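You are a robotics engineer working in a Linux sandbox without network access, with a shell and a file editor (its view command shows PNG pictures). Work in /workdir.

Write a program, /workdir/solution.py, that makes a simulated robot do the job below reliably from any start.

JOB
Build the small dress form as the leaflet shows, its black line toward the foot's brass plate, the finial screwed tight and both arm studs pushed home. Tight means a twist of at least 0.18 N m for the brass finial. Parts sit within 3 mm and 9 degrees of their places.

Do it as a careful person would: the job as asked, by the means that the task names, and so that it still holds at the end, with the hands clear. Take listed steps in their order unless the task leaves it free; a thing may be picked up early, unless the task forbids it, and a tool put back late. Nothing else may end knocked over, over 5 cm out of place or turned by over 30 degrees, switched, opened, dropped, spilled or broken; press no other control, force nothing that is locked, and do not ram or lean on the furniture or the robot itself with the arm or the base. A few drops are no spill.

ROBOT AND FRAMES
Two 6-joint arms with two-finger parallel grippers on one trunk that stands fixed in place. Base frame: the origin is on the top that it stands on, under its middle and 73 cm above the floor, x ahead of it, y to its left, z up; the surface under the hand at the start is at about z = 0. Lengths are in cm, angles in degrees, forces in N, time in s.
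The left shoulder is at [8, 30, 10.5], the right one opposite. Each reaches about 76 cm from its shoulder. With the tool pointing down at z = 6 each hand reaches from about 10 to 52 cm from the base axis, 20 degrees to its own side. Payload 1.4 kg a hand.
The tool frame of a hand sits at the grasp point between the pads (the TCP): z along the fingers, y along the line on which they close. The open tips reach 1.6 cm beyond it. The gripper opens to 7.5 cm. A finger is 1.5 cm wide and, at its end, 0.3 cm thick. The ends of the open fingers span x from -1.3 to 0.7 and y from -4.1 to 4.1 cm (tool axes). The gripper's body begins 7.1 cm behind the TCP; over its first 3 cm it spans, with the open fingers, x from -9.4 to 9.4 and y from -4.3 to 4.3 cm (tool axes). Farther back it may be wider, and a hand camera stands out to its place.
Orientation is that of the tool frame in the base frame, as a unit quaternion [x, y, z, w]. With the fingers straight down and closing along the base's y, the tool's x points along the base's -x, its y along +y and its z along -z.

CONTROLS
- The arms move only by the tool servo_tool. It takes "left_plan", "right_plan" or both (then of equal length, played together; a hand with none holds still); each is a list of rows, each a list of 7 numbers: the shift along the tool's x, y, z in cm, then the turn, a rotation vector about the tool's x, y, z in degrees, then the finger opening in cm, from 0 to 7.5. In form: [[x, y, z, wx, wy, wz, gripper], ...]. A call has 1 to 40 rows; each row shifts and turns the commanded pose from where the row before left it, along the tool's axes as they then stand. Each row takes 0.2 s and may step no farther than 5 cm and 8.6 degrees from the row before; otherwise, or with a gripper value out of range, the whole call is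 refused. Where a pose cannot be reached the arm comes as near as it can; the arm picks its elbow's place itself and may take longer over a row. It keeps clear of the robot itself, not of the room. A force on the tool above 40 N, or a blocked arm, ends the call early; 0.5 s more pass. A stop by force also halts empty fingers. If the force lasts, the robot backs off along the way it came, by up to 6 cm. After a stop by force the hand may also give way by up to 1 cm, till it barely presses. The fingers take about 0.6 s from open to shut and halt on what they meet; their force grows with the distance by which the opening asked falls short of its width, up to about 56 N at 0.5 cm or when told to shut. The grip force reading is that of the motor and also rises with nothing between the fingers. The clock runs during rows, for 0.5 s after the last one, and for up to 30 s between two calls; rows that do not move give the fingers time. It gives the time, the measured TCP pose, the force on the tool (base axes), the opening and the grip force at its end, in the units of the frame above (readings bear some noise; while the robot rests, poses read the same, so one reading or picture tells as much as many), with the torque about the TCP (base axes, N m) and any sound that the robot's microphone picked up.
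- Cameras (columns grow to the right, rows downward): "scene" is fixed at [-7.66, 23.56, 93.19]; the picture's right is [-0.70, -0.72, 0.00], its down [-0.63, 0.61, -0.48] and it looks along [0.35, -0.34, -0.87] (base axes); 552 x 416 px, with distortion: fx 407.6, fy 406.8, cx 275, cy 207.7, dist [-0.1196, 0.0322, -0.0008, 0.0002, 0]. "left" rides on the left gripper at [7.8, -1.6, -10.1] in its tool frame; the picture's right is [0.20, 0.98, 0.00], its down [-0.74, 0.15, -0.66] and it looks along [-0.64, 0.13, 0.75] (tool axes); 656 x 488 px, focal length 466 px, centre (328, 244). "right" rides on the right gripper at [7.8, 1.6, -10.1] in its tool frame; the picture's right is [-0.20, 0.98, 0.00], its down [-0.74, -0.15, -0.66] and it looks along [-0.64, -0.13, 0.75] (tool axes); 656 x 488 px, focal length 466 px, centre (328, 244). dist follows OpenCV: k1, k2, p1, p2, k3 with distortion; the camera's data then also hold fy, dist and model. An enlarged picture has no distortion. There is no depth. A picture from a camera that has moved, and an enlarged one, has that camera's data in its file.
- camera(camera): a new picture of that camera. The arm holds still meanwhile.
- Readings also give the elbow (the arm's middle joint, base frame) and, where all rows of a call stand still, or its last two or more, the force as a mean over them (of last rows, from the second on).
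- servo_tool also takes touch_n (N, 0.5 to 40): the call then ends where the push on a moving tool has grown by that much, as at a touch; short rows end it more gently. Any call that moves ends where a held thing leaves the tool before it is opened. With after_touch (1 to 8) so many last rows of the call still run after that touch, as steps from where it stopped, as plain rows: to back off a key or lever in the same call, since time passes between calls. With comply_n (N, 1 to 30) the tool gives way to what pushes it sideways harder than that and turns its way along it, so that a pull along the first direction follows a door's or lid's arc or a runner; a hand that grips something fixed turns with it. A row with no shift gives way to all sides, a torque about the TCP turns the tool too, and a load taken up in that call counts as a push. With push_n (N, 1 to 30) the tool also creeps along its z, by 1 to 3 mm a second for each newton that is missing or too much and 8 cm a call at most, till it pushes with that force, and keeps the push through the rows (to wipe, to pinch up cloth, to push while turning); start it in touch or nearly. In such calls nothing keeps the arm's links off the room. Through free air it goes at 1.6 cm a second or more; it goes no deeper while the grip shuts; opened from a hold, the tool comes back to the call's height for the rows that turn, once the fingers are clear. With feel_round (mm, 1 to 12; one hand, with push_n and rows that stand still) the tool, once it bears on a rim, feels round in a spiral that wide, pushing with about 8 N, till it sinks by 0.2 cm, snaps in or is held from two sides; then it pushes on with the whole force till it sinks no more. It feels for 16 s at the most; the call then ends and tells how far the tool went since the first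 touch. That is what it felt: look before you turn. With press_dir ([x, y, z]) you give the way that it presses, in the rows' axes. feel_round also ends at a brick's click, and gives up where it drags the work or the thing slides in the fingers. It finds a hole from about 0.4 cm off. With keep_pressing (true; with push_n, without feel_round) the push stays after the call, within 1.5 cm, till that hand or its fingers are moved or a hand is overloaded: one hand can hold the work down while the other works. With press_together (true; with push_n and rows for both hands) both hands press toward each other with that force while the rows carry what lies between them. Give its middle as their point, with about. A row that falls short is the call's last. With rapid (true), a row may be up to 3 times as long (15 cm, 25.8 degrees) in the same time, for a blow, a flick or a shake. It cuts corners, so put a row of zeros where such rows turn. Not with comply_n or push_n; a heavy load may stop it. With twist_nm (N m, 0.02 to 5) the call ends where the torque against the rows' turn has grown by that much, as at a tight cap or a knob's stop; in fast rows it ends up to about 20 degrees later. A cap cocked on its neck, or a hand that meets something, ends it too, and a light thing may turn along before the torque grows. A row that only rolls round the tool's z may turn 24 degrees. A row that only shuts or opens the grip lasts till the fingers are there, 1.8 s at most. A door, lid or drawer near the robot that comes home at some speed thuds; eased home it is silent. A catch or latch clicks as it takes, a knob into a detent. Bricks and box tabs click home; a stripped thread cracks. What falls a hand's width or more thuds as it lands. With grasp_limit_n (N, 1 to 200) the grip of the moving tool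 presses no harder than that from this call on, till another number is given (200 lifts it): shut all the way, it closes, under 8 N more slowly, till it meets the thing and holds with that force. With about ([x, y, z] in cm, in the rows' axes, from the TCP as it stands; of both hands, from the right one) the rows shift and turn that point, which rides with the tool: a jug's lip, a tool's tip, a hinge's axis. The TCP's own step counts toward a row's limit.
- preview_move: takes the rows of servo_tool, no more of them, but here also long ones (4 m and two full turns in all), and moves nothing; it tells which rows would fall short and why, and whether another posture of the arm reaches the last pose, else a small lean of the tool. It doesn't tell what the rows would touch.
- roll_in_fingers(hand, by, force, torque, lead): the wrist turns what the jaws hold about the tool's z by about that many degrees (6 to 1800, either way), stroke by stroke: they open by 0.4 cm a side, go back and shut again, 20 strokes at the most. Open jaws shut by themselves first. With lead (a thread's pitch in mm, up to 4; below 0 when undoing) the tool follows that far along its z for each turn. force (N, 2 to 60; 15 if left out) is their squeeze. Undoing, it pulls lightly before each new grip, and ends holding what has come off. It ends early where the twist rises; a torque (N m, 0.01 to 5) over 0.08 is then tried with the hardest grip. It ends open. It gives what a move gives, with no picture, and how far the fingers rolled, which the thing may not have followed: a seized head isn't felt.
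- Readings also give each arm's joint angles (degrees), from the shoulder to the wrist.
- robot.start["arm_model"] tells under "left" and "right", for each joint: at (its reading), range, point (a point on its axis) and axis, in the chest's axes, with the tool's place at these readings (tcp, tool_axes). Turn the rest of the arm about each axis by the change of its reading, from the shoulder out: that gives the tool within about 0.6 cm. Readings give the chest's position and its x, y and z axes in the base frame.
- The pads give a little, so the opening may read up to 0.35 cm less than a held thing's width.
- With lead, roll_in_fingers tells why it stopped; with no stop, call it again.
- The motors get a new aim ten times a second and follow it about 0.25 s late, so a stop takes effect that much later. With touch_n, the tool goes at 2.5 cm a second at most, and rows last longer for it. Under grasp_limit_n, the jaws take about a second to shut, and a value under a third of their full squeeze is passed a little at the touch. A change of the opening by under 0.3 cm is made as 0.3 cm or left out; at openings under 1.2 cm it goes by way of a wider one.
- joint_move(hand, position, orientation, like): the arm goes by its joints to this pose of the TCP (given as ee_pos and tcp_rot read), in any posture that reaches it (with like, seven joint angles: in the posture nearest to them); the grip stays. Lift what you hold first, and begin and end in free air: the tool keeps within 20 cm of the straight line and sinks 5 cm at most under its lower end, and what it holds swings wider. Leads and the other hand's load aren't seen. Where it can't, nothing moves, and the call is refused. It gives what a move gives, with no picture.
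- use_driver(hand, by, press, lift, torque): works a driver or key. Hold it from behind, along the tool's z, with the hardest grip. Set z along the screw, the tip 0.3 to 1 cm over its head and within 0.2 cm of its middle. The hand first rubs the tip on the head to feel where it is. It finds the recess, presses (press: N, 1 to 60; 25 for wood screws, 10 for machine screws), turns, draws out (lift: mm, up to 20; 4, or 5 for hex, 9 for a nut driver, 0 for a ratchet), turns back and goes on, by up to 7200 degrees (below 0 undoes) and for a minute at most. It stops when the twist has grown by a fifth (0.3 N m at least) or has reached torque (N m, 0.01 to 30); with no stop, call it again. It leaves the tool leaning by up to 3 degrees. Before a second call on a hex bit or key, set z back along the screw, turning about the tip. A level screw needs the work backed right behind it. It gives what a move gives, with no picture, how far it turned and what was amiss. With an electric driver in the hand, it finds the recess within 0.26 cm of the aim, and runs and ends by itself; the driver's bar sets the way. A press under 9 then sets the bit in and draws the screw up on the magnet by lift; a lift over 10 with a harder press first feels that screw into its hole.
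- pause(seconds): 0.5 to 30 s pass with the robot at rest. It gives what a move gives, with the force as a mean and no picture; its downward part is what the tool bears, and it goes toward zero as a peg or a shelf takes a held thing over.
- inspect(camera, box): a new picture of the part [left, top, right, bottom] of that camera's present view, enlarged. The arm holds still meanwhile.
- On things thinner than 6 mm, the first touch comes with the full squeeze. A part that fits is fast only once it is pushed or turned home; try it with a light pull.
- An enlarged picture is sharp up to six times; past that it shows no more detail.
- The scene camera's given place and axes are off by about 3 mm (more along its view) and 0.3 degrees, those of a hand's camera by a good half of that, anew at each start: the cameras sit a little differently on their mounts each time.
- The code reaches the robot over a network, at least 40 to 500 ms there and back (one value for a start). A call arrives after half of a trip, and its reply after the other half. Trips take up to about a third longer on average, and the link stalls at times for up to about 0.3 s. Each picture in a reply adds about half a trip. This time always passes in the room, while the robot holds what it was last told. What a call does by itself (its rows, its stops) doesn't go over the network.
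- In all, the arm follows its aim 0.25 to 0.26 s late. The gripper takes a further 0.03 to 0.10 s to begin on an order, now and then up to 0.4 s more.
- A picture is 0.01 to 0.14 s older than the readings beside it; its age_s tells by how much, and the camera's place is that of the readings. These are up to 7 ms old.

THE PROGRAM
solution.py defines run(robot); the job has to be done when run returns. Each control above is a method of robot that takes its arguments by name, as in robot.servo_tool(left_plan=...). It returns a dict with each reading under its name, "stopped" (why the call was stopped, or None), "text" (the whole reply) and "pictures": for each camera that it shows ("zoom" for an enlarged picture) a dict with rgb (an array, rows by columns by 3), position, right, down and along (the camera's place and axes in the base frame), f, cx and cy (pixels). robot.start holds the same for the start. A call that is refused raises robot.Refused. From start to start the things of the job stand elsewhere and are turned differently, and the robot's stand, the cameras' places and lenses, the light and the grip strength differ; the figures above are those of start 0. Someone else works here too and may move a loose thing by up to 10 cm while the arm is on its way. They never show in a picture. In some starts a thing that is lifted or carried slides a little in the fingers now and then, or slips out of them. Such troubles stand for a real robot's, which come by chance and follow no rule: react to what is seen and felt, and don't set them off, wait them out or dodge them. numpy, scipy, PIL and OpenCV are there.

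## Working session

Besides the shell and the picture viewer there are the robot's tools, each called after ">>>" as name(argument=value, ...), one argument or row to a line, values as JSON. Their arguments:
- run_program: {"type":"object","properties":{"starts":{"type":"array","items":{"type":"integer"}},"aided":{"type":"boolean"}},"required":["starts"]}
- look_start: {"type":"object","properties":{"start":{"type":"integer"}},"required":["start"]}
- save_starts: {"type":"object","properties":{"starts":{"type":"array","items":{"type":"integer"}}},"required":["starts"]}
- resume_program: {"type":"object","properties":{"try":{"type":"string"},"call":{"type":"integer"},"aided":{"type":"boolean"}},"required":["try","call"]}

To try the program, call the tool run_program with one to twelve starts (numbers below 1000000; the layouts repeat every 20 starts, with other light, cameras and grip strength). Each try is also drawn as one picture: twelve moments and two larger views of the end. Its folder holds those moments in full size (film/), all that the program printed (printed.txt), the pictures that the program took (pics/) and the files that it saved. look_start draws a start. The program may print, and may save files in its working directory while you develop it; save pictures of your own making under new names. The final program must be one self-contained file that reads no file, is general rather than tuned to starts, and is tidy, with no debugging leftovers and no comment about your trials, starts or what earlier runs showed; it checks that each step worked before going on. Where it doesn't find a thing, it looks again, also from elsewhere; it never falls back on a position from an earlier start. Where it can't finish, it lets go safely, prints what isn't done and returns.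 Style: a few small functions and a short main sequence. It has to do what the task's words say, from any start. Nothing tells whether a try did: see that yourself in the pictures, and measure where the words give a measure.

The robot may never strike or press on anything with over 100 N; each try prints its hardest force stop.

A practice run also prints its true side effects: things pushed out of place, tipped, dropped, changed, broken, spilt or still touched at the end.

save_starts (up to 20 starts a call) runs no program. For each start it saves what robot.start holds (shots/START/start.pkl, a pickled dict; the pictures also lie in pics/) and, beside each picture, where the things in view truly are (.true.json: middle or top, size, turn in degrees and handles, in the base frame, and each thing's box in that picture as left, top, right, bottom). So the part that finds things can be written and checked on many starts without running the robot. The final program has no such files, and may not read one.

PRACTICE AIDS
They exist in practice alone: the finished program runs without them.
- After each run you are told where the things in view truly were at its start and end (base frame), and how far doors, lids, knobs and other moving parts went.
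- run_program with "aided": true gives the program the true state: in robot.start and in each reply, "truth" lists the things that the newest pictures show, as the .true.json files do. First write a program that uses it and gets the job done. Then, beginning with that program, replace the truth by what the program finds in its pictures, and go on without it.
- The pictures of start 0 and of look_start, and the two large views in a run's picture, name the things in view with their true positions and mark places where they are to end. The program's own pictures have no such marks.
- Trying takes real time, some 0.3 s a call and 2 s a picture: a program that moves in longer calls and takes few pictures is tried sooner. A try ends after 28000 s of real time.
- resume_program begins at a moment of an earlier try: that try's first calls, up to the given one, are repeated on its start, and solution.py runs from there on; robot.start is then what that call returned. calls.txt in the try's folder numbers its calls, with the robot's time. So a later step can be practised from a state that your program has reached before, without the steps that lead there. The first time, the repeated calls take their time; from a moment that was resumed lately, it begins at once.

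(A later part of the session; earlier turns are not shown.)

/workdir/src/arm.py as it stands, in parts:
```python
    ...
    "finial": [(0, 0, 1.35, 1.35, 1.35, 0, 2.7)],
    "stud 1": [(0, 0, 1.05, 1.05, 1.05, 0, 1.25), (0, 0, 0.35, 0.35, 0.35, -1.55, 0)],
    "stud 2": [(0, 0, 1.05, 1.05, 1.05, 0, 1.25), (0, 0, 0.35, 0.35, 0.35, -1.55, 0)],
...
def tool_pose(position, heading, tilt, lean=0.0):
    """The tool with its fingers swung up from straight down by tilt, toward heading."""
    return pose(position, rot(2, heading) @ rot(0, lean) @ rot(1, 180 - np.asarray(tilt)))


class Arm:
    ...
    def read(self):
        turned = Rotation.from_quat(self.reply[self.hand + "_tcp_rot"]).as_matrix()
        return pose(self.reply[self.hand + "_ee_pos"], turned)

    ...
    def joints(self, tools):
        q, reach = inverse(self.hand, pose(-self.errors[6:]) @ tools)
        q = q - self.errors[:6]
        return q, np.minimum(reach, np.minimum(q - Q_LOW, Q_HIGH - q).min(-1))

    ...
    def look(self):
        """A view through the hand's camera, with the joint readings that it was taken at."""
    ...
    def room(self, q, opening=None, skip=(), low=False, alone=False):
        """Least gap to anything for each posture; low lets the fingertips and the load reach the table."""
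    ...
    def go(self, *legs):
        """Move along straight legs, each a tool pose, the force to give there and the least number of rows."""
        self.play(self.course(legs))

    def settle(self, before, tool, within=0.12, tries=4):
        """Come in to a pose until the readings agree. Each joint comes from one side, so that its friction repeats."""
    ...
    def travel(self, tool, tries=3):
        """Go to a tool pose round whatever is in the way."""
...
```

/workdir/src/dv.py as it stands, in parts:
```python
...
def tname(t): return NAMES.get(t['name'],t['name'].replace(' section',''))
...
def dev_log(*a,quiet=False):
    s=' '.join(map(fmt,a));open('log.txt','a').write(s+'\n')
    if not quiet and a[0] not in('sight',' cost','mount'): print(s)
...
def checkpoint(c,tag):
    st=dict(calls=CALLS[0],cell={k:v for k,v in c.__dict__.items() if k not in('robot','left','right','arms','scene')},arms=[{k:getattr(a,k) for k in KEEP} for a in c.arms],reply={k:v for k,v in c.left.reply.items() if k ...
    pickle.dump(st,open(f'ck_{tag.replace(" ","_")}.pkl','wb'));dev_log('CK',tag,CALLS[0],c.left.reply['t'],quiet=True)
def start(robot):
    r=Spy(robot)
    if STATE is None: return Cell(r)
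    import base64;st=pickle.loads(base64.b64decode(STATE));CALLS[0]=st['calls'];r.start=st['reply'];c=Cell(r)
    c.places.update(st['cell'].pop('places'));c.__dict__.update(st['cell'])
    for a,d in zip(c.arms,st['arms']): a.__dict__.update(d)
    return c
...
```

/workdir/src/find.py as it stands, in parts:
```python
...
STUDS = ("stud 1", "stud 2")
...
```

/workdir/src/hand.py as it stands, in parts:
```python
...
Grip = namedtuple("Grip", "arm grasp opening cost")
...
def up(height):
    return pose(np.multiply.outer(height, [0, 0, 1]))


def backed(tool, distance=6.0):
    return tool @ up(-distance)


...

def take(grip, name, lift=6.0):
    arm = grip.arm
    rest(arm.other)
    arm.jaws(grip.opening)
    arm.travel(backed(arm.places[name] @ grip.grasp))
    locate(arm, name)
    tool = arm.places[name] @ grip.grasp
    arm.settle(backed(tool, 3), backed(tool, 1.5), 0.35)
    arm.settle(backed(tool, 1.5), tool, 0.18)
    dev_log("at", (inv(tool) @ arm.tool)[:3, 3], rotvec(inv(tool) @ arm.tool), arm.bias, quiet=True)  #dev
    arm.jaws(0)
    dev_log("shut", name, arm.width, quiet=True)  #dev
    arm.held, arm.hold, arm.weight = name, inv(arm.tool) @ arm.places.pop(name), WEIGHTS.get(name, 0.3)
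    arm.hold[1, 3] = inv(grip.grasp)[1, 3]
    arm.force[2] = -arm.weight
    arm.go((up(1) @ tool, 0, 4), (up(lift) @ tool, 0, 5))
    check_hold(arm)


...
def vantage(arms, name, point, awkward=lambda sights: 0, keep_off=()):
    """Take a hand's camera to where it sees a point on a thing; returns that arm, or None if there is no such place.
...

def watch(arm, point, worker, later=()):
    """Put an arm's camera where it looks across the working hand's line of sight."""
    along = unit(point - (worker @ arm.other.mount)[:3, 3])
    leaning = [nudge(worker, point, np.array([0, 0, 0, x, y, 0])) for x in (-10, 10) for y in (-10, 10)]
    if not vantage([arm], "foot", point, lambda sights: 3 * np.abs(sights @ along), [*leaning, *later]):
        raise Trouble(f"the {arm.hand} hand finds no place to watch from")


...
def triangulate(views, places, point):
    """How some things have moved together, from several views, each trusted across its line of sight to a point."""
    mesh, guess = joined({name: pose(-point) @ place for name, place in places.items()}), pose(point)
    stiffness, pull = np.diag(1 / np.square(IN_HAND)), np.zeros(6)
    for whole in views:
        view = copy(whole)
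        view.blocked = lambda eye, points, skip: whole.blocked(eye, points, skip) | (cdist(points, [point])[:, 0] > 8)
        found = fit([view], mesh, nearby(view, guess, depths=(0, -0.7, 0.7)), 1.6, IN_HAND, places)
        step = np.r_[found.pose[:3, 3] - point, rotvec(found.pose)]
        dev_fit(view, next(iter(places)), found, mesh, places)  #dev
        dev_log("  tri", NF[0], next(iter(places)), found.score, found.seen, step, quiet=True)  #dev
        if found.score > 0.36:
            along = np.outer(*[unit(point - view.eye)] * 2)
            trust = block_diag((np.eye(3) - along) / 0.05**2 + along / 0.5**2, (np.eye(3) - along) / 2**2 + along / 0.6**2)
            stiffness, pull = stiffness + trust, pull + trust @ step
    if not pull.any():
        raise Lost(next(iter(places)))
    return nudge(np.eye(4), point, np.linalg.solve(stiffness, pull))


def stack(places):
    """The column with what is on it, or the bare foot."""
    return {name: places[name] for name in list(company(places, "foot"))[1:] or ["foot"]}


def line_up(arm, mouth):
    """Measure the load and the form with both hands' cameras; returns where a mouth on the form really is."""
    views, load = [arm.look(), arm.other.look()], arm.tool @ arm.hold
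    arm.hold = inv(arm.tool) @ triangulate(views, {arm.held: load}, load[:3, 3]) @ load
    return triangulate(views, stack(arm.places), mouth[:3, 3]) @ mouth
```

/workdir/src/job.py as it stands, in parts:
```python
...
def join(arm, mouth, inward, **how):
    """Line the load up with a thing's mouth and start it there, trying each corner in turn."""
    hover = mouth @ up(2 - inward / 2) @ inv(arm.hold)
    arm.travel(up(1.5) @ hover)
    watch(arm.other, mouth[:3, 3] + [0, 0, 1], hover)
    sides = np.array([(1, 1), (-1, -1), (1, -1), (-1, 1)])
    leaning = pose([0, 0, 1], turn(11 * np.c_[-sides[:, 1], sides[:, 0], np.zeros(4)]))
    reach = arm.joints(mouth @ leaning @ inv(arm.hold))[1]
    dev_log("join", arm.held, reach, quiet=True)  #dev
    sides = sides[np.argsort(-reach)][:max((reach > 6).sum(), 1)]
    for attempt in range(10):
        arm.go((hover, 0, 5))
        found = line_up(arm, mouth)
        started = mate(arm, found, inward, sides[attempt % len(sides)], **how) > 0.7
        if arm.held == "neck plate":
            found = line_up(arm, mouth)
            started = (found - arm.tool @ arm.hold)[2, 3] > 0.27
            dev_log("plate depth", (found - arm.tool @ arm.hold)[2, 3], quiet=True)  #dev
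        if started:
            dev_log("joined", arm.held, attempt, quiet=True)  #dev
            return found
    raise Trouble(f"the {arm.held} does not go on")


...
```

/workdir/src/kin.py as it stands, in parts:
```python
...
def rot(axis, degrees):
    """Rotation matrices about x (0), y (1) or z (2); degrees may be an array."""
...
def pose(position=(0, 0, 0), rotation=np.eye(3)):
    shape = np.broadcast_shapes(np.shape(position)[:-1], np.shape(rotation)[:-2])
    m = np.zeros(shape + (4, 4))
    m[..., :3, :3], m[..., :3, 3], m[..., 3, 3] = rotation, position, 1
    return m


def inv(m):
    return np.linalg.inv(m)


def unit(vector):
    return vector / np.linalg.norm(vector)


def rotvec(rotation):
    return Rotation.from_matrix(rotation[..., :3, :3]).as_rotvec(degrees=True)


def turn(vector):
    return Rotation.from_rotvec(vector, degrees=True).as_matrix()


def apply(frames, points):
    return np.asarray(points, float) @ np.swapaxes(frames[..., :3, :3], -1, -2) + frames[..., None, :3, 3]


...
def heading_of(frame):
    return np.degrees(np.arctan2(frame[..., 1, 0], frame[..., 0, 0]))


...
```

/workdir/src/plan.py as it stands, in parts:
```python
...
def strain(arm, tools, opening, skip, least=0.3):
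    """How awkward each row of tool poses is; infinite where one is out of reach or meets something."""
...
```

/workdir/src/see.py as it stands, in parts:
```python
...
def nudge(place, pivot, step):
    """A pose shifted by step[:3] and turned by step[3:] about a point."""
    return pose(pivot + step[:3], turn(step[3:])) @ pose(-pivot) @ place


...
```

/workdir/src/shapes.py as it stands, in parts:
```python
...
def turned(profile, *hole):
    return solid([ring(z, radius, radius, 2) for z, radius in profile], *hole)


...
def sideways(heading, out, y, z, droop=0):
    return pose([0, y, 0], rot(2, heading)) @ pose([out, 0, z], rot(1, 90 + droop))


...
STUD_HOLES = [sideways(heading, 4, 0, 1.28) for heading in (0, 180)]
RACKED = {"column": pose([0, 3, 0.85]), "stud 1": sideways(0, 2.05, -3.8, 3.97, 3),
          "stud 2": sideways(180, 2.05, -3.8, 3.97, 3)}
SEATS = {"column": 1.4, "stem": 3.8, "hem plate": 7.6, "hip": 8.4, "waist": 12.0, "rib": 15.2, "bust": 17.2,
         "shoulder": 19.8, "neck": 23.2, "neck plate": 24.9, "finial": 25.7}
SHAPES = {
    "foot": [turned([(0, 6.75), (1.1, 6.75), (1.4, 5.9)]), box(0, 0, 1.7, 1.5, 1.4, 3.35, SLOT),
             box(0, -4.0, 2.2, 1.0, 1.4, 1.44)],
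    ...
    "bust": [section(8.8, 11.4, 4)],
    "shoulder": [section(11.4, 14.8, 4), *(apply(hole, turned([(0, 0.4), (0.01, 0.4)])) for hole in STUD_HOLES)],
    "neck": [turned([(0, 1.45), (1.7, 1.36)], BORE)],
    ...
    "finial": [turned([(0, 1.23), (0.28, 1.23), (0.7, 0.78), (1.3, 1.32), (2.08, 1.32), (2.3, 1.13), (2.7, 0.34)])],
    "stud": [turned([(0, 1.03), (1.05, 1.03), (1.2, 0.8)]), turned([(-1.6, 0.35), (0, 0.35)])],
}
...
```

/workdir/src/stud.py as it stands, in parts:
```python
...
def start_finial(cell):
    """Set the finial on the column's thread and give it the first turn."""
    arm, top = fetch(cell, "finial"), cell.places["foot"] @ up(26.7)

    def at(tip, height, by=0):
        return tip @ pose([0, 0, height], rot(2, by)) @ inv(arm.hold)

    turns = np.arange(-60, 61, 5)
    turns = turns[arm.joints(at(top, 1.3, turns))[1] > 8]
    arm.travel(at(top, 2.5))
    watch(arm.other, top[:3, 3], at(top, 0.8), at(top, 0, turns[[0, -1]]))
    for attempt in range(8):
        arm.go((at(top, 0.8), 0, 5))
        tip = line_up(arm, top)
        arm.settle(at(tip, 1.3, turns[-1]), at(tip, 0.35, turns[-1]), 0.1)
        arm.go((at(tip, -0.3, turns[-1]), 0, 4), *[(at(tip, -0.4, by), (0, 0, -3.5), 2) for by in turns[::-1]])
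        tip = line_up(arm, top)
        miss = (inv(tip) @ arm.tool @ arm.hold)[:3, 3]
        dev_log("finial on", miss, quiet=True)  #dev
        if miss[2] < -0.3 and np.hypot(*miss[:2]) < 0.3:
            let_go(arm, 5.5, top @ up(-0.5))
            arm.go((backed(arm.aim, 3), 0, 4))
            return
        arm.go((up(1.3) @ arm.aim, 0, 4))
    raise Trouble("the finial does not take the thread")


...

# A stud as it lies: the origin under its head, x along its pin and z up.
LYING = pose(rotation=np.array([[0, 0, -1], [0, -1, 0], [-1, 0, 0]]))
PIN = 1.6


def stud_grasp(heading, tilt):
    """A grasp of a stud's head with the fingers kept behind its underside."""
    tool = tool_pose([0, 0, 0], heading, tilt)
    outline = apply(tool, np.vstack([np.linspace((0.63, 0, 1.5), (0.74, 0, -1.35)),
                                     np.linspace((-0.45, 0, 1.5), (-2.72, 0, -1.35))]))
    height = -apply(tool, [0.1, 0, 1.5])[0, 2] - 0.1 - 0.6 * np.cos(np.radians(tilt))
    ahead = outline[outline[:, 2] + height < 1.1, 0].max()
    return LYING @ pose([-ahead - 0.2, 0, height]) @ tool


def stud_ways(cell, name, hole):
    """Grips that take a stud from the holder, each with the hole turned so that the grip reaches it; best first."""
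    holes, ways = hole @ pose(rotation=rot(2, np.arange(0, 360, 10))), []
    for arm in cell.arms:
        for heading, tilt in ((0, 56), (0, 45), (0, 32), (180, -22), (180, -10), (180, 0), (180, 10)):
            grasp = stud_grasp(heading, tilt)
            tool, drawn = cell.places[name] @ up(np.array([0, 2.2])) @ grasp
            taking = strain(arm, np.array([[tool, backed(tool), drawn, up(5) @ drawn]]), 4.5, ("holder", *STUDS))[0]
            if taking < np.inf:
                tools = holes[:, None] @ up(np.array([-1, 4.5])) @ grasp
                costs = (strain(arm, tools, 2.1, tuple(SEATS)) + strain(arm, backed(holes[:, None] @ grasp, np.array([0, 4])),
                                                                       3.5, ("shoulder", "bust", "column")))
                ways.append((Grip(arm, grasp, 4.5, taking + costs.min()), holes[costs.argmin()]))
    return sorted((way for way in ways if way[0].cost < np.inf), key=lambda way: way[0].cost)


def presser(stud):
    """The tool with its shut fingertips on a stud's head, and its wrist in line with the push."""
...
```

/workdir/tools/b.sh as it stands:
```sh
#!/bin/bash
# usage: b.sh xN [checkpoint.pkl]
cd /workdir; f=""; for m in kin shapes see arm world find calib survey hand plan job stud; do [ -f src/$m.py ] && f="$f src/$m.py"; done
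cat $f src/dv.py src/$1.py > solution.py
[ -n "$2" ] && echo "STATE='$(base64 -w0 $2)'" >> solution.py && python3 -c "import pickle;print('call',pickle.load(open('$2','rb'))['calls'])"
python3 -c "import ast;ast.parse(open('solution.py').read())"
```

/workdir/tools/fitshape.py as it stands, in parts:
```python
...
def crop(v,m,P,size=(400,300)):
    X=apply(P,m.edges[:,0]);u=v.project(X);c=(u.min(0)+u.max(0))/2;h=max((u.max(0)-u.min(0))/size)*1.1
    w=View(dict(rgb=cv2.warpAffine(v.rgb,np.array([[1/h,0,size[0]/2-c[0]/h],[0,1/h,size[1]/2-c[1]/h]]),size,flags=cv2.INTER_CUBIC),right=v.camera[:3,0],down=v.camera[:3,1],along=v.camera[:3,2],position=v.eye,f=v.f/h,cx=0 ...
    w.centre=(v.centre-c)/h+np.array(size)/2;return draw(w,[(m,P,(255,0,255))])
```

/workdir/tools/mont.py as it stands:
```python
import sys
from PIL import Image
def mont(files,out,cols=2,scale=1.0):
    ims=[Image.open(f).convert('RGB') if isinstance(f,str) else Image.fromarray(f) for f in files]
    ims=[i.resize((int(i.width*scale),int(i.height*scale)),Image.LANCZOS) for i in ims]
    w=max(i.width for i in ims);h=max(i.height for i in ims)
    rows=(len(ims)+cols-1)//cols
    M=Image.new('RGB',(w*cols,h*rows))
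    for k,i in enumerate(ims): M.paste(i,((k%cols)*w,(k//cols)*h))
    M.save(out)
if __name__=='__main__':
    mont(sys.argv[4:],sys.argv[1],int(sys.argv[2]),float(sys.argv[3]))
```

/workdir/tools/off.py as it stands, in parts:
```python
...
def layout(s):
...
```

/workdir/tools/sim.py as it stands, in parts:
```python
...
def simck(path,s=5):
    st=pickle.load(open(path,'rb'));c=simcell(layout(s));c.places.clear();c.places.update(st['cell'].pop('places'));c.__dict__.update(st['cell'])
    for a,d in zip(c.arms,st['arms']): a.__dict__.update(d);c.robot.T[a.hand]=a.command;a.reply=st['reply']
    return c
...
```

View /workdir/start0/pics/000_scene.png

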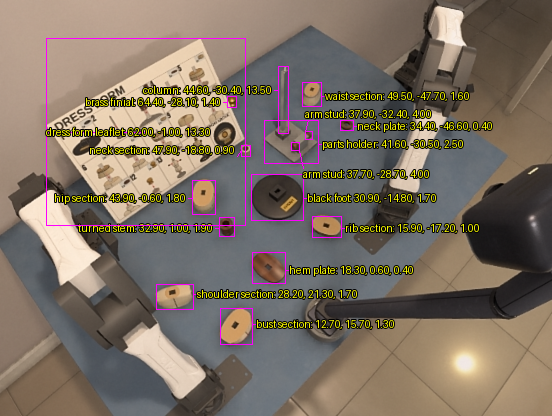

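```bash
cd /workdir && cat > /tmp/t.py <<'E'
exec(open('/workdir/tools/sim.py').read())
c=simck('runs/033_start5/ck_snug.pkl')
print('holder',c.places['holder'][:3,3],heading_of(c.places['holder']))
for heading, tilt in ((0, 56), (0, 45), (0, 32),(0,15),(0,0), (180, -22), (180, -10), (180, 0), (180, 10)):
    g=stud_grasp(heading,tilt);print(heading,tilt,g[:3,3])
    for a in c.arms:
        o=[]
        for n in STUDS:
            tool,drawn=c.places[n]@up(np.array([0,2.2]))@g
            T=np.array([tool, backed(tool), drawn, up(5) @ drawn]);q,r=a.joints(T);o.append((r.min().round(),a.room(q,4.5,('holder',*STUDS),True,True).min().round(1)))
        for h in STUD_HOLES:
            H=c.places['shoulder']@h@pose(rotation=rot(2,np.arange(0,360,10)));T=H[:,None]@up(np.array([-1,4.5]))@g
            q,r=a.joints(T);r=r.min(1);k=r.argmax();o.append(('hole',r.max().round(),a.room(q[k],2.1,tuple(SEATS),True,True).min().round(1)))
        print('   ',a.hand,[tuple(float(x) if not isinstance(x,str) else x for x in t) for t in o])
for s in range(20):
    T=layout(s);print(s,T['holder'][:2,3],round(heading_of(T['holder'])),T['foot'][:2,3],round(heading_of(T['foot'])),T['leaflet'][:2,3],round(heading_of(T['leaflet'])))
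E
timeout 120 python3 -u /tmp/t.py
```

```text
holder [ 34.18 -17.31  -0.11] -80.64524595253658
0 56 [-0.49  0.    1.7 ]
    left [(-277.0, -3.4), (50.0, -6.9), ('hole', 42.0, 5.9), ('hole', -72.0, 1.0)]
    right [(-20.0, 0.6), (-38.0, -5.7), ('hole', -89.0, 0.6), ('hole', 47.0, 6.1)]
0 45 [-0.61  0.    1.58]
    left [(-239.0, -3.8), (65.0, -6.4), ('hole', 47.0, 6.0), ('hole', -62.0, 1.8)]
    right [(-4.0, 3.4), (-29.0, -5.1), ('hole', -72.0, -4.8), ('hole', 46.0, 6.2)]
0 32 [-0.72  0.    1.54]
    left [(-190.0, -3.9), (51.0, -4.6), ('hole', 45.0, 6.5), ('hole', -48.0, 0.5)]
    right [(12.0, 6.0), (-18.0, -1.9), ('hole', -63.0, 2.0), ('hole', 45.0, 4.9)]
0 15 [-0.8   0.    1.74]
    left [(-121.0, -3.2), (13.0, -2.7), ('hole', 46.0, 7.1), ('hole', -38.0, 5.5)]
    right [(17.0, 5.9), (-4.0, -1.6), ('hole', -45.0, 4.0), ('hole', 27.0, 1.9)]
0 0 [-0.8   0.    2.04]
    left [(-70.0, -3.8), (-39.0, -4.1), ('hole', 32.0, 5.2), ('hole', 8.0, 1.1)]
    right [(17.0, 5.8), (5.0, -0.7), ('hole', -30.0, 0.8), ('hole', 2.0, 3.8)]
180 -22 [-0.7   0.    1.35]
    left [(-213.0, -3.7), (-43.0, -6.3), ('hole', 13.0, 3.8), ('hole', -34.0, 0.2)]
    right [(18.0, 5.4), (4.0, -5.7), ('hole', -52.0, -5.6), ('hole', 6.0, 0.2)]
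180 -10 [-0.77  0.    1.08]
    left [(-168.0, -3.6), (-43.0, -4.5), ('hole', 14.0, 4.6), ('hole', 8.0, -0.0)]
    right [(18.0, 5.9), (11.0, -3.3), ('hole', -51.0, -2.0), ('hole', -18.0, 9.3)]
180 0 [-0.8  0.   0.9]
    left [(-133.0, -3.0), (-44.0, -3.0), ('hole', 6.0, 0.2), ('hole', 28.0, 0.7)]
    right [(17.0, 5.9), (16.0, -0.7), ('hole', -23.0, 1.4), ('hole', -21.0, -1.0)]
180 10 [-0.8   0.    0.97]
    left [(-99.0, -3.1), (-45.0, -3.4), ('hole', 3.0, 0.9), ('hole', 35.0, 2.2)]
    right [(15.0, 5.9), (19.0, 1.2), ('hole', 18.0, 1.7), ('hole', -24.0, -0.6)]
0 [ 41.6 -30.5] -88 [ 30.9 -14.8] -86 [62. -1.] -93
1 [ 33.8 -18.2] -94 [23.5 -0.2] 37 [64.  -4.1] -89
2 [ 43.7 -35.8] -109 [ 34.3 -14.5] -91 [ 63.6 -15.7] -91
3 [43.7 -5.8] -88 [36.  11.1] -177 [62.5 21.1] -94
4 [ 37.7 -31.5] -104 [ 32.3 -12.3] 0 [64.4 -7.7] -90
5 [ 33.3 -17.6] -80 [24.7  0.1] 162 [63.1  1.9] -93
6 [ 29. -12.] -90 [33.3 13.4] -73 [63.5 10.7] -91
7 [39.1 -5.2] -85 [35.1  9.3] 178 [59.1  9.4] -91
8 [ 41.7 -32.5] -107 [33.1 -7.3] -172 [ 63.6 -12.7] -91
9 [ 35.1 -31.7] -107 [ 38.6 -11.9] 95 [ 61.7 -10.1] -89
10 [26.9 -2.8] -135 [44.3 10.8] -153 [58.9 -3.6] -136
11 [44.1 -4.6] -98 [36.5 17. ] -89 [62.6 19.4] -90
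12 [32.  -5.7] -125 [35.2 14.7] 12 [64.1 15.3] -89
13 [ 29.9 -23.9] -94 [22.  -1.8] -77 [61.8  7.6] -90
14 [ 37.1 -20.7] -87 [32.8 -5.3] -88 [63.6 -1.2] -90
15 [ 34.9 -24.8] -86 [21.  -6.6] -151 [63.5 -3.8] -90
16 [ 34.1 -39.5] -86 [ 32.1 -12.8] 92 [ 61.7 -17.1] -89
17 [ 33.6 -26.4] -108 [37.9 -5.8] -106 [63.7 -5.1] -90
18 [ 41.8 -16.8] -63 [18.3 -7.7] -122 [63.2  0.7] -91
19 [ 34.1 -24.5] -69 [39.7  1.6] 109 [63.7 -7.8] -90
```

```bash
cd /workdir && python3 - <<'E'
import re
def sub(f,a,b):
    s=open(f).read();assert a in s,(f,a);open(f,'w').write(s.replace(a,b))
sub('src/shapes.py','''"stud 1": sideways(0, 2.05, -3.8, 3.97, 3),
          "stud 2": sideways(180, 2.05, -3.8, 3.97, 3)}''','''"stud 1": sideways(0, 0.45, -3.8, 4.05, 3),
          "stud 2": sideways(180, 0.45, -3.8, 4.05, 3)}''')
sub('src/shapes.py','[turned([(0, 1.03), (1.05, 1.03), (1.2, 0.8)]), turned([(-1.6, 0.35), (0, 0.35)])]','[turned([(1.6, 1.03), (2.65, 1.03), (2.8, 0.8)]), turned([(0, 0.35), (1.6, 0.35)])]')
sub('src/arm.py','[(0, 0, 1.05, 1.05, 1.05, 0, 1.25), (0, 0, 0.35, 0.35, 0.35, -1.55, 0)]','[(0, 0, 1.05, 1.05, 1.05, 1.6, 2.85), (0, 0, 0.35, 0.35, 0.35, 0, 1.6)]')
sub('src/hand.py','def take(grip, name, lift=6.0):\n','def take(grip, name, draw=0.0):\n    """Grip a thing, draw it along its axis if it sits in a hole, and lift it."""\n')
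sub('src/hand.py','''    arm.go((up(1) @ tool, 0, 4), (up(lift) @ tool, 0, 5))
''','''    tool = tool @ inv(grip.grasp) @ up(draw) @ grip.grasp
    arm.go((tool, 0, int(4 * draw)), (up(1) @ tool, 0, 4), (up(6) @ tool, 0, 5))
''')
s=open('src/stud.py').read()
s=s[:s.index('# A stud as it lies')]+'''# A stud as it lies: the origin under its head, x along its pin and z up.
PIN = 1.6
LYING = pose([0, 0, PIN], np.array([[0, 0, -1], [0, -1, 0], [-1, 0, 0]]))


def stud_grasp(heading, tilt):
    """A grasp of a stud's head with the fingers kept behind its underside."""
    tool = tool_pose([0, 0, 0], heading, tilt)
    outline = apply(tool, np.vstack([np.linspace((0.63, 0, 1.5), (0.74, 0, -1.35)),
                                     np.linspace((-0.45, 0, 1.5), (-2.72, 0, -1.35))]))
    height = -apply(tool, [0.1, 0, 1.5])[0, 2] - 0.1 - 0.6 * np.cos(np.radians(tilt))
    ahead = outline[outline[:, 2] + height < 1.3, 0].max()
    return LYING @ pose([-ahead - 0.15, 0, height]) @ tool


def stud_ways(cell, name, hole):
    """Grips that take a stud from the holder, each with the hole turned so that the grip reaches it; best first."""
    rolls, ways = np.arange(-45, 46, 15), []
    holes = hole @ pose(rotation=rot(2, np.arange(0, 360, 10)))
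    for arm in cell.arms:
        for heading, tilt in ((0, 56), (0, 45), (0, 32), (0, 20), (180, -22), (180, -10), (180, 0), (180, 12)):
            grasp = stud_grasp(heading, tilt)
            grasps = pose(rotation=rot(2, rolls)) @ grasp
            tool, drawn = cell.places[name] @ up(np.array([[0], [2.2]])) @ grasps
            taking = strain(arm, np.stack([tool, backed(tool), drawn, up(6) @ drawn], 1), 4.5, ("holder", *STUDS))
            taking += np.abs(rolls) / 100
            if taking.min() < np.inf:
                costs = strain(arm, holes[:, None] @ up(np.array([-1.6, 3])) @ grasp, 4, ("shoulder", "bust", *STUDS))
                ways.append((Grip(arm, grasps[taking.argmin()], 4.5, taking.min() + 2 * costs.min()),
                             holes[costs.argmin()] @ grasp @ inv(grasps[taking.argmin()])))
    return sorted((way for way in ways if way[0].cost < np.inf), key=lambda way: way[0].cost)
'''
open('src/stud.py','w').write(s)
E
cat > /tmp/t.py <<'E'
exec(open('/workdir/tools/sim.py').read())
c=simck('runs/033_start5/ck_snug.pkl')
for n in STUDS: c.places[n]=c.places['holder']@RACKED[n]
for k,h in enumerate(STUD_HOLES):
    H=c.places['shoulder']@h;print('hole',H[:3,3])
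    for n in STUDS:
        t=time.time();W=stud_ways(c,n,H);print(n,c.places[n][:3,3],round(time.time()-t,2))
        for g,hh in W: print('  ',g.arm.hand,round(g.cost,2),g.grasp[2,[0,2]],g.arm.joints(hh@g.grasp)[0].round())
E
timeout 120 python3 -u /tmp/t.py
```

```text
hole [26.8   4.81 21.08]
stud 1 [ 30.51 -18.37   3.94] 0.02
   right 0.03 [-0.98  0.21] [ 85.  26.  77.  58.  70. -17.]
stud 2 [ 30.36 -17.48   3.94] 0.03
   right 0.04 [-0.98  0.21] [ 85.  26.  77.  58.  70. -17.]
   left 1.11 [ 0.94 -0.34] [-81. -38. 154. -14. -50.  75.]
hole [25.24 -3.04 21.08]
stud 1 [ 30.51 -18.37   3.94] 0.02
   right 0.0 [ 0.94 -0.34] [ 82. -13. 110.  55.  48. -21.]
   right 0.21 [ 0.85 -0.53] [ 49. -11.  95.  66. -15. -28.]
stud 2 [ 30.36 -17.48   3.94] 0.03
```

```bash
cd /workdir && python3 - <<'E'
def sub(f,a,b):
    s=open(f).read();assert a in s,(f,a);open(f,'w').write(s.replace(a,b))
sub('src/hand.py','''def watch(arm, point, worker, later=()):
    """Put an arm's camera where it looks across the working hand's line of sight."""
    along = unit(point - (worker @ arm.other.mount)[:3, 3])
    leaning = [nudge(worker, point, np.array([0, 0, 0, x, y, 0])) for x in (-10, 10) for y in (-10, 10)]
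    if not vantage([arm], "foot", point, lambda sights: 3 * np.abs(sights @ along), [*leaning, *later]):
''','''def watch(arm, mouth, worker, later=()):
    """Put an arm's camera where it sees a mouth on the form across the working hand's line of sight."""
    point = apply(mouth, [0, 0, 1])[0]
    along = unit(point - (worker @ arm.other.mount)[:3, 3])
    leaning = [nudge(worker, point, np.r_[0, 0, 0, mouth[:3, :2] @ (x, y)]) for x in (-10, 10) for y in (-10, 10)]

    def awkward(sights):
        return 3 * np.abs(sights @ along) + 8 * (sights @ mouth[:3, 2]).clip(0)

    if not vantage([arm], "foot", point, awkward, [*leaning, *later]):
''')
sub('src/job.py','''    arm.travel(up(1.5) @ hover)
    watch(arm.other, mouth[:3, 3] + [0, 0, 1], hover)
''','''    arm.travel(pose(1.5 * mouth[:3, 2]) @ hover)
    watch(arm.other, mouth, hover)
''')
sub('src/stud.py','watch(arm.other, top[:3, 3], ','watch(arm.other, top, ')
open('src/dv.py','a').write('''def true_studs(c):
    for cam in ('right','left','scene'):
        T=c.robot.camera(camera=cam).get('truth',[]);S=[t for t in T if tname(t)=='shoulder']
        o=[((np.array(t['centre'])-S[0]['centre'])@rot(2,S[0]['yaw']),t['tilt']) for t in T if 'stud' in t['name'] and t['centre'][2]>10] if S else []
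        if o: return o,S[0]['centre'],S[0]['tilt']
''')
E
cat > src/x16.py <<'E'
def run(robot):
    c=start(robot);a=c.right
    for n in STUDS: c.places[n]=c.places['holder']@RACKED[n]
    c.places['finial']=c.places['foot']@up(25.7);a.go((backed(a.aim,3),0,4))
    n='stud 1';g,H=stud_ways(c,n,c.places['shoulder']@STUD_HOLES[1])[0];a=g.arm
    take(g,n,2.2);dev_log('width',a.width)
    at=lambda M,h:M@up(h)@inv(a.hold)
    a.travel(at(H,3));watch(a.other,H,at(H,1.5));a.go((at(H,1.5),0,5));c.H=H;checkpoint(c,'hover')
    M=line_up(a,H);dev_log((inv(H)@M)[:3,3],rotvec(inv(H)@M),true_studs(c))
    a.settle(at(M,1.5),at(M,.4),.08);M=line_up(a,H);dev_log('rel',(inv(M)@a.tool@a.hold)[:3,3],rotvec(inv(M)@a.tool@a.hold),true_studs(c))
    for h,F in((-.3,0),(-1,1.5),(-1.6,3)):
        a.go((at(M,h),-F*M[:3,2],6));N=line_up(a,M);dev_log(h,(inv(M)@a.tool@a.hold)[:3,3],(inv(N)@a.tool@a.hold)[:3,3],true_studs(c))
E
tools/b.sh x16 runs/033_start5/ck_snug.pkl
```

```text
call 1729
```

>>> resume_program(
  try="033_start5",
  call=1729,
  aided=true,
)

```text
start 5: the program crashed; ended at 2443 s after 32 calls; force stops 0; side effects: fm arm1 is still touched; picture: runs/035_start5/film.png
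truly, at the start (base frame, cm): black foot middle [24.7, 0.1, 1.7], turned 162.0 degrees; column middle [36.3, -17.1, 13.5], turned -80.0 degrees; turned stem middle [29.0, -31.7, 1.9], turned -159.0 degrees; hem plate middle [32.5, 20.7, 0.4], turned 53.0 degrees; hip section middle [47.5, 38.6, 1.8], turned -56.0 degrees; waist section middle [43.4, -29.4, 1.6], turned -1.0 degrees; rib section middle [16.2, 14.5, 1.0], turned 43.0 degrees; bust section middle [44.4, 25.3, 1.3], turned -170.0 degrees; shoulder section middle [23.8, 35.7, 1.7], turned 167.0 degrees; neck section middle [10.3, -0.6, 0.9], turned 43.0 degrees; neck plate middle [25.9, -41.4, 0.4], turned 64.0 degrees; arm stud middle [29.2, -16.4, 4.0], turned 99.0 degrees; brass finial middle [39.6, -39.4, 1.4], turned 172.0 degrees; parts holder middle [33.3, -17.6, 2.5], turned -80.0 degrees; dress form leaflet middle [63.1, 1.9, 13.3], turned -93.0 degrees
truly, at the end (base frame, cm): black foot middle [25.3, 0.6, 1.7], turned 78.0 degrees; column middle [25.3, 0.6, 14.1], turned -104.0 degrees; turned stem middle [25.3, 0.5, 5.7], turned -129.0 degrees; hem plate middle [25.2, 0.5, 8.0], turned -106.0 degrees; hip section middle [25.1, 0.6, 10.2], turned 74.0 degrees; waist section middle [25.2, 0.6, 13.6], turned 75.0 degrees; rib section middle [25.5, 0.5, 16.2], turned 76.0 degrees; bust section middle [25.7, 0.5, 18.5], turned 74.0 degrees; shoulder section middle [25.4, 0.6, 21.5], turned 74.0 degrees; neck section middle [25.3, 0.6, 24.0], turned -28.0 degrees; neck plate middle [25.3, 0.6, 25.3], turned 115.0 degrees; arm stud middle [29.6, -16.3, 4.0], turned 120.0 degrees; arm stud middle [23.3, -6.4, 20.7], turned -11.0 degrees; brass finial middle [25.3, 0.6, 27.0], turned -76.0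 degrees; parts holder middle [33.6, -17.5, 2.5], turned -81.0 degrees; dress form leaflet middle [63.1, 1.9, 13.3], turned -93.0 degrees
width 1.95
Traceback (most recent call last):
  File "solution.py", line 1849, in run
    M=line_up(a,H);dev_log((inv(H)@M)[:3,3],rotvec(inv(H)@M),true_studs(c))
                   ~~~~~~~^^^^^^^^^^^^^^^^^^^^^^^^^^^^^^^^^^^^^^^^^^^^^^^^^
  File "solution.py", line 1799, in dev_log
    if not quiet and a[0] not in('sight',' cost','mount'): print(s)
                     ^^^^^^^^^^^^^^^^^^^^^^^^^^^^^^^^^^^^
ValueError: The truth value of an array with more than one element is ambiguous. Use a.any() or a.all()
```

```bash
cd /workdir && sed -i "s/if not quiet and a\[0\] not in/if not quiet and str(a[0]) not in/" src/dv.py && cat runs/035_start5/log.txt && python3 tools/mont.py v/m.png 3 0.75 runs/035_start5/f00[1-6].jpg
```

```text
locate 1 holder 0.56 0.93 [ 0.25  0.12 -0.06] [0.41 0.86 0.52]
   settle 0.44 0.94
   settle 0.08 0.26
   settle 0.12 0.38
at [ 0.02 -0.09 -0.07] [ 0.03  0.2  -0.32] [ 0.47  0.62  0.36 -0.51  0.72  0.2 ]
shut stud 1 1.95
hold 2 stud 1 0.68 0.69 1.95 [ 0.04 -0.02  0.11] [-1.33 -0.23 -0.57]
width 1.95
vantage left foot [-20.46  25.36   7.2 ] [  2.42 -74.64 154.54  26.97  77.38 -80.29]
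CK hover 1758 2440.90
  tri 3 stud 1 0.77 0.62 [ 0.22  0.14 -0.12 -1.06  0.18 -2.24]
  tri 4 stud 1 0.53 0.93 [ 0.07 -0.37 -0.61  1.53 -0.3   0.28]
  tri 5 column 0.35 0.26 [-0.18 -0.74  0.22 -1.68  0.02 -0.65]
  tri 6 column 0.39 0.46 [ 0.41 -0.12 -0.46  0.13  1.82 -1.03]
[ 0.39 -0.17 -0.15] [-0.21 -0.5  -0.98] ([(array([-7.31,  0.09, -0.8 ]), 92)], [25.4, 0.6, 21.5], 0)
```

View /workdir/v/m.png

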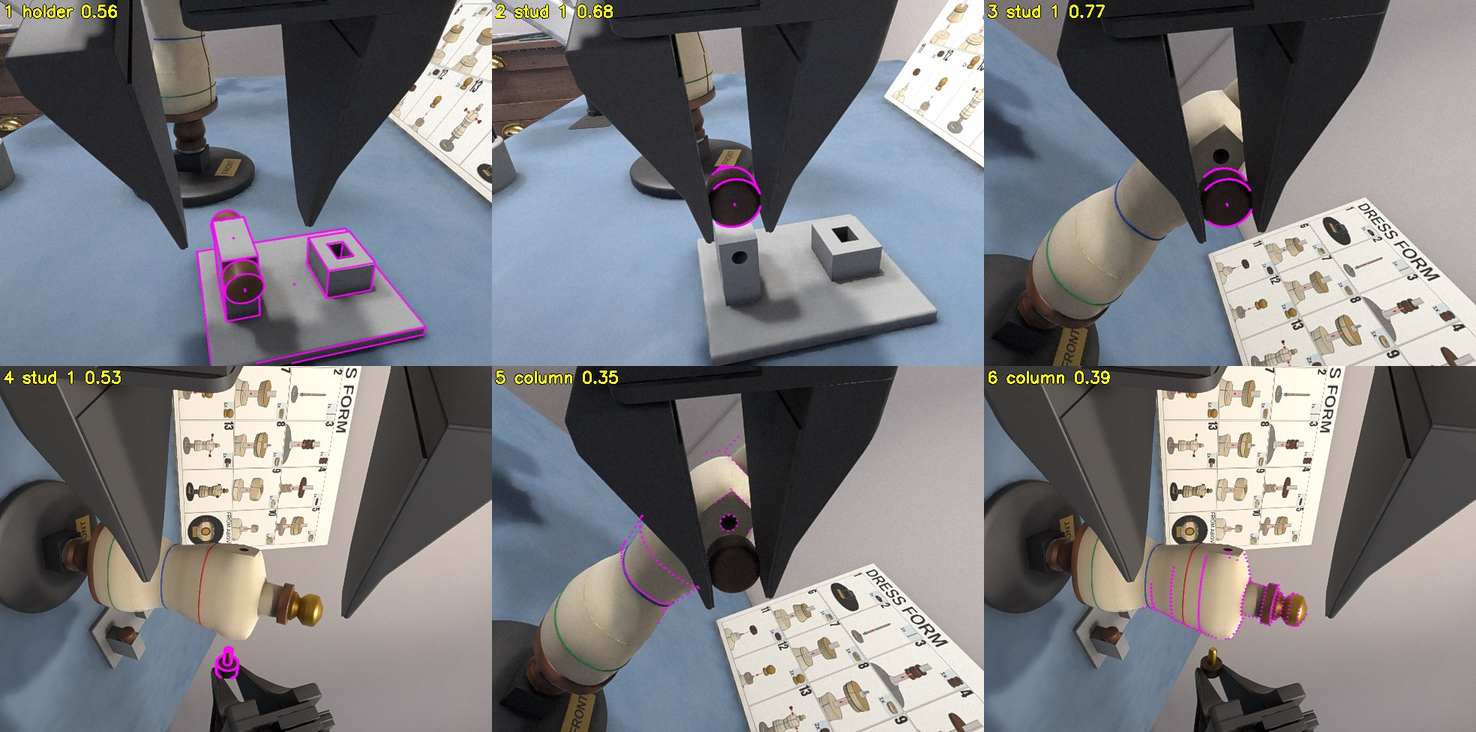

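```bash
cd /workdir && python3 - <<'E'
def sub(f,a,b):
    s=open(f).read();assert a in s,(f,a);open(f,'w').write(s.replace(a,b))
sub('src/shapes.py','''*(apply(hole, turned([(0, 0.4), (0.01, 0.4)])) for hole in STUD_HOLES)],''','''*(apply(hole, HOLE) for hole in STUD_HOLES)],
    "hole": [HOLE],''')
sub('src/shapes.py','SHAPES = {\n','HOLE = turned([(0, 0.4), (0.01, 0.4)])\nSHAPES = {\n')
sub('src/hand.py','if found.score > 0.36:','if found.score > (0.28 if "shoulder" in places else 0.36):')
E
cat > src/x17.py <<'E'
def run(robot):
    c=start(robot);a=c.right;H=c.H
    at=lambda M,h:M@up(h)@inv(a.hold)
    M=line_up(a,H);dev_log((inv(H)@M)[:3,3],rotvec(inv(H)@M))
    M=triangulate([a.look()],{'hole':M},M[:3,3])@M;dev_log((inv(H)@M)[:3,3],rotvec(inv(H)@M))
    a.settle(at(M,1.5),at(M,.4),.1);dev_log('rel',(inv(M)@a.tool@a.hold)[:3,3],true_studs(c))
    for h,F in((-.5,0),(-1.2,1.5),(-1.6,3),(-2,5)):
        a.go((at(M,h),-F*M[:3,2],6));N=line_up(a,H);dev_log(h,(inv(M)@a.tool@a.hold)[:3,3],(inv(N)@a.tool@a.hold)[:3,3],true_studs(c))
    checkpoint(c,'in')
E
tools/b.sh x17 runs/035_start5/ck_hover.pkl
```

```text
call 1758
```

>>> resume_program(
  try="035_start5",
  call=1758,
  aided=true,
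)

```text
start 5: the program ran to its end; ended at 2470 s after 31 calls; force stops 0; side effects: fm arm1 is still touched; picture: runs/036_start5/film.png
truly, at the start (base frame, cm): black foot middle [24.7, 0.1, 1.7], turned 162.0 degrees; column middle [36.3, -17.1, 13.5], turned -80.0 degrees; turned stem middle [29.0, -31.7, 1.9], turned -159.0 degrees; hem plate middle [32.5, 20.7, 0.4], turned 53.0 degrees; hip section middle [47.5, 38.6, 1.8], turned -56.0 degrees; waist section middle [43.4, -29.4, 1.6], turned -1.0 degrees; rib section middle [16.2, 14.5, 1.0], turned 43.0 degrees; bust section middle [44.4, 25.3, 1.3], turned -170.0 degrees; shoulder section middle [23.8, 35.7, 1.7], turned 167.0 degrees; neck section middle [10.3, -0.6, 0.9], turned 43.0 degrees; neck plate middle [25.9, -41.4, 0.4], turned 64.0 degrees; arm stud middle [29.2, -16.4, 4.0], turned 99.0 degrees; brass finial middle [39.6, -39.4, 1.4], turned 172.0 degrees; parts holder middle [33.3, -17.6, 2.5], turned -80.0 degrees; dress form leaflet middle [63.1, 1.9, 13.3], turned -93.0 degrees
truly, at the end (base frame, cm): black foot middle [25.3, 0.7, 2.1], turned 79.0 degrees; column middle [25.7, 1.8, 14.5], turned -101.0 degrees; turned stem middle [25.5, 1.0, 6.1], turned -126.0 degrees; hem plate middle [25.5, 1.2, 8.4], turned -103.0 degrees; hip section middle [25.4, 1.5, 10.6], turned 77.0 degrees; waist section middle [25.7, 1.8, 13.9], turned 78.0 degrees; rib section middle [26.0, 2.0, 16.5], turned 78.0 degrees; bust section middle [26.3, 2.1, 18.8], turned 77.0 degrees; shoulder section middle [26.1, 2.5, 21.8], turned 77.0 degrees; neck section middle [26.1, 2.7, 24.3], turned -25.0 degrees; neck plate middle [26.1, 2.8, 25.6], turned 118.0 degrees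; arm stud middle [29.6, -16.3, 4.0], turned 120.0 degrees; arm stud middle [24.8, -2.8, 22.0], turned -12.0 degrees; brass finial middle [26.1, 3.0, 27.3], turned -73.0 degrees; parts holder middle [33.6, -17.5, 2.5], turned -81.0 degrees; dress form leaflet middle [63.1, 1.9, 13.3], turned -93.0 degrees
[ 0.29  0.05 -0.15] [-0.6  -1.01  0.03]
[ 0.2   0.25 -0.11] [-0.5  -0.99 -0.02]
rel [-0.08  0.02  0.41] ([(array([-5.63,  0.05, -0.1 ]), 90)], [25.4, 0.6, 21.5], 0)
-0.50 [ 0.04  0.11 -0.38] [-0.44  0.06  0.05] ([(array([-5.36,  0.  , -0.1 ]), 90)], [25.5, 1.1, 21.5], 2)
-1.20 [ 0.11  0.23 -0.57] [-0.44  0.29 -0.09] ([(array([-5.38,  0.19,  0.  ]), 88)], [25.7, 1.2, 21.5], 2)
-1.60 [ 0.06  0.35 -0.99] [-0.5   0.38 -0.07] ([(array([-5.38,  0.19,  0.  ]), 88)], [25.9, 1.5, 21.6], 3)
-2 [-0.13  0.68 -2.09] [ 0.18  0.19 -1.44] ([(array([-5.46,  0.07,  0.2 ]), 90)], [26.1, 2.5, 21.8], 6)
```

```bash
cd /workdir && head -22 runs/036_start5/log.txt && python3 - <<'E'
from PIL import Image
import numpy as np
ims=[]
for k,box in((1,(230,130,430,330)),(3,(230,130,430,330)),(5,(230,130,430,330)),(6,(230,130,430,330)),(8,(230,130,430,330)),(2,(220,250,420,450)),(4,(220,230,440,450)),(7,(220,250,420,450)),(9,(220,230,440,450)),(21,(220,230,440,450))):
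    ims.append(np.array(Image.open(f'runs/036_start5/f{k:03}.jpg').crop(box).resize((360,360),Image.BICUBIC)))
Image.fromarray(np.vstack([np.hstack(ims[:5]),np.hstack(ims[5:])])).save('v/m.png')
E
```

```text
  tri 1 stud 1 0.76 0.63 [ 0.18  0.12 -0.1  -0.89  0.15 -1.85]
  tri 2 stud 1 0.54 0.93 [ 0.05 -0.39 -0.6   1.63 -0.32  0.29]
  tri 3 column 0.36 0.24 [ 0.32  0.04  0.09 -0.32 -1.06 -1.94]
  tri 4 column 0.38 0.46 [ 0.39 -0.14 -0.45  0.05  1.76 -0.96]
[ 0.29  0.05 -0.15] [-0.6  -1.01  0.03]
  tri 5 hole 0.92 1.00 [-0.02 -0.16  0.25  0.19 -0.04 -0.11]
[ 0.2   0.25 -0.11] [-0.5  -0.99 -0.02]
   settle 0.53 0.61
   settle 0.10 0.39
rel [-0.08  0.02  0.41] ([(array([-5.63,  0.05, -0.1 ]), 90)], [25.4, 0.6, 21.5], 0)
  tri 6 stud 1 0.69 0.58 [ 0.15  0.15  0.26 -0.81  0.14 -0.96]
  tri 7 stud 1 0.49 0.44 [ 0.28 -0.38 -0.36  1.66 -0.35  0.57]
  tri 8 column 0.37 0.26 [ 0.31 -0.38  0.21 -0.37  0.92 -2.39]
  tri 9 column 0.38 0.41 [ 0.82  0.31 -0.39 -1.19  1.17  0.18]
-0.50 [ 0.04  0.11 -0.38] [-0.44  0.06  0.05] ([(array([-5.36,  0.  , -0.1 ]), 90)], [25.5, 1.1, 21.5], 2)
  tri 10 stud 1 0.71 0.59 [ 0.07  0.02  0.27 -1.    0.19 -0.77]
  tri 11 stud 1 0.51 0.35 [ 0.19 -0.3  -0.36  0.79 -0.13  0.83]
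  tri 12 column 0.35 0.29 [ 0.61  0.16 -0.21  0.47 -0.6  -0.89]
  tri 13 column 0.44 0.38 [ 0.61  0.64 -0.32 -1.5   2.49 -0.87]
-1.20 [ 0.11  0.23 -0.57] [-0.44  0.29 -0.09] ([(array([-5.38,  0.19,  0.  ]), 88)], [25.7, 1.2, 21.5], 2)
  tri 14 stud 1 0.71 0.57 [ 0.08 -0.    0.28 -1.13  0.21 -0.78]
  tri 15 stud 1 0.38 0.16 [ 0.53 -0.71 -0.47  0.23 -0.12  0.27]
```

View /workdir/v/m.png

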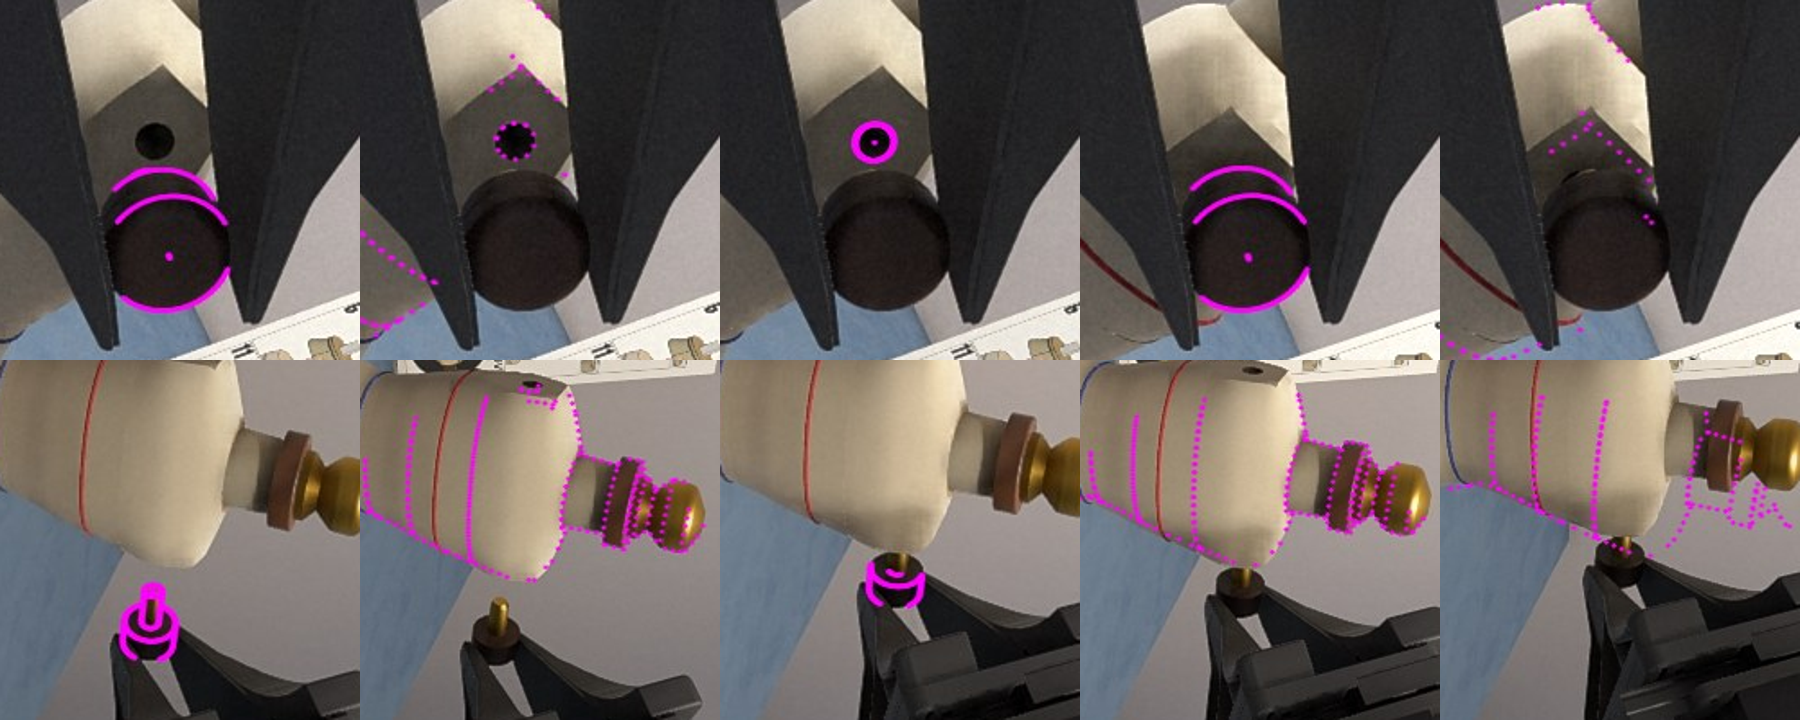

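```bash
cd /workdir && python3 - <<'E'
def sub(f,a,b):
    s=open(f).read();assert a in s,(f,a);open(f,'w').write(s.replace(a,b))
s=open('src/hand.py').read()
s=s[:s.index('def line_up')]+'''def line_up(arm, mouth):
    """Where a mouth on the form really is, by both hands' cameras; the load ties the two views together."""
    own, other, load = arm.look(), arm.other.look(), arm.tool @ arm.hold
    load = triangulate([own], {arm.held: load}, load[:3, 3]) @ load
    arm.hold = inv(arm.tool) @ load
    seen = triangulate([other], {arm.held: load}, load[:3, 3]) @ load
    other.camera = pose((load - seen)[:3, 3]) @ other.camera
    return triangulate([own, other], stack(arm.places), mouth[:3, 3]) @ mouth
'''
open('src/hand.py','w').write(s)
E
cat > src/x17.py <<'E'
def run(robot):
    c=start(robot);a=c.right;H=c.places['shoulder']@STUD_HOLES[1];a.hold=a.hold@inv(c.H)@H
    at=lambda M,h,x=0,l=0,w=0:M@pose([x,0,h],turn([w,l,0]))@inv(a.hold)
    def say(t): dev_log(t,(inv(M)@a.tool@a.hold)[:3,3],true_studs(c))
    M=line_up(a,H);dev_log((inv(H)@M)[:3,3],rotvec(inv(H)@M))
    M=triangulate([a.look()],{'hole':M},M[:3,3])@M;dev_log((inv(H)@M)[:3,3],rotvec(inv(H)@M))
    F=lambda d,p:M[:3,:3]@[d,0,-p]
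    a.settle(at(M,1.5,-.5,12),at(M,.5,-.5,12),.12);say('near')
    a.go((at(M,-.8,-.5,12),F(0,1),7));say('touch')
    a.go((at(M,-.9,.3,12),F(1.5,1.5),8));say('slid')
    a.go((at(M,-1.1,.1,6,3),F(1,1.5),3),(at(M,-1.3,0,0,-3),F(.5,1.5),3),(at(M,-1.6,0,-2),F(0,2),3));say('straight')
    a.go((at(M,-1.8,0,0),F(0,4),5));say('push')
    a.go((at(M,-1.2,0,0),0,5));say('relax');N=line_up(a,H);dev_log((inv(N)@a.tool@a.hold)[:3,3])
    checkpoint(c,'in')
E
tools/b.sh x17 runs/035_start5/ck_hover.pkl
```

```text
call 1758
```

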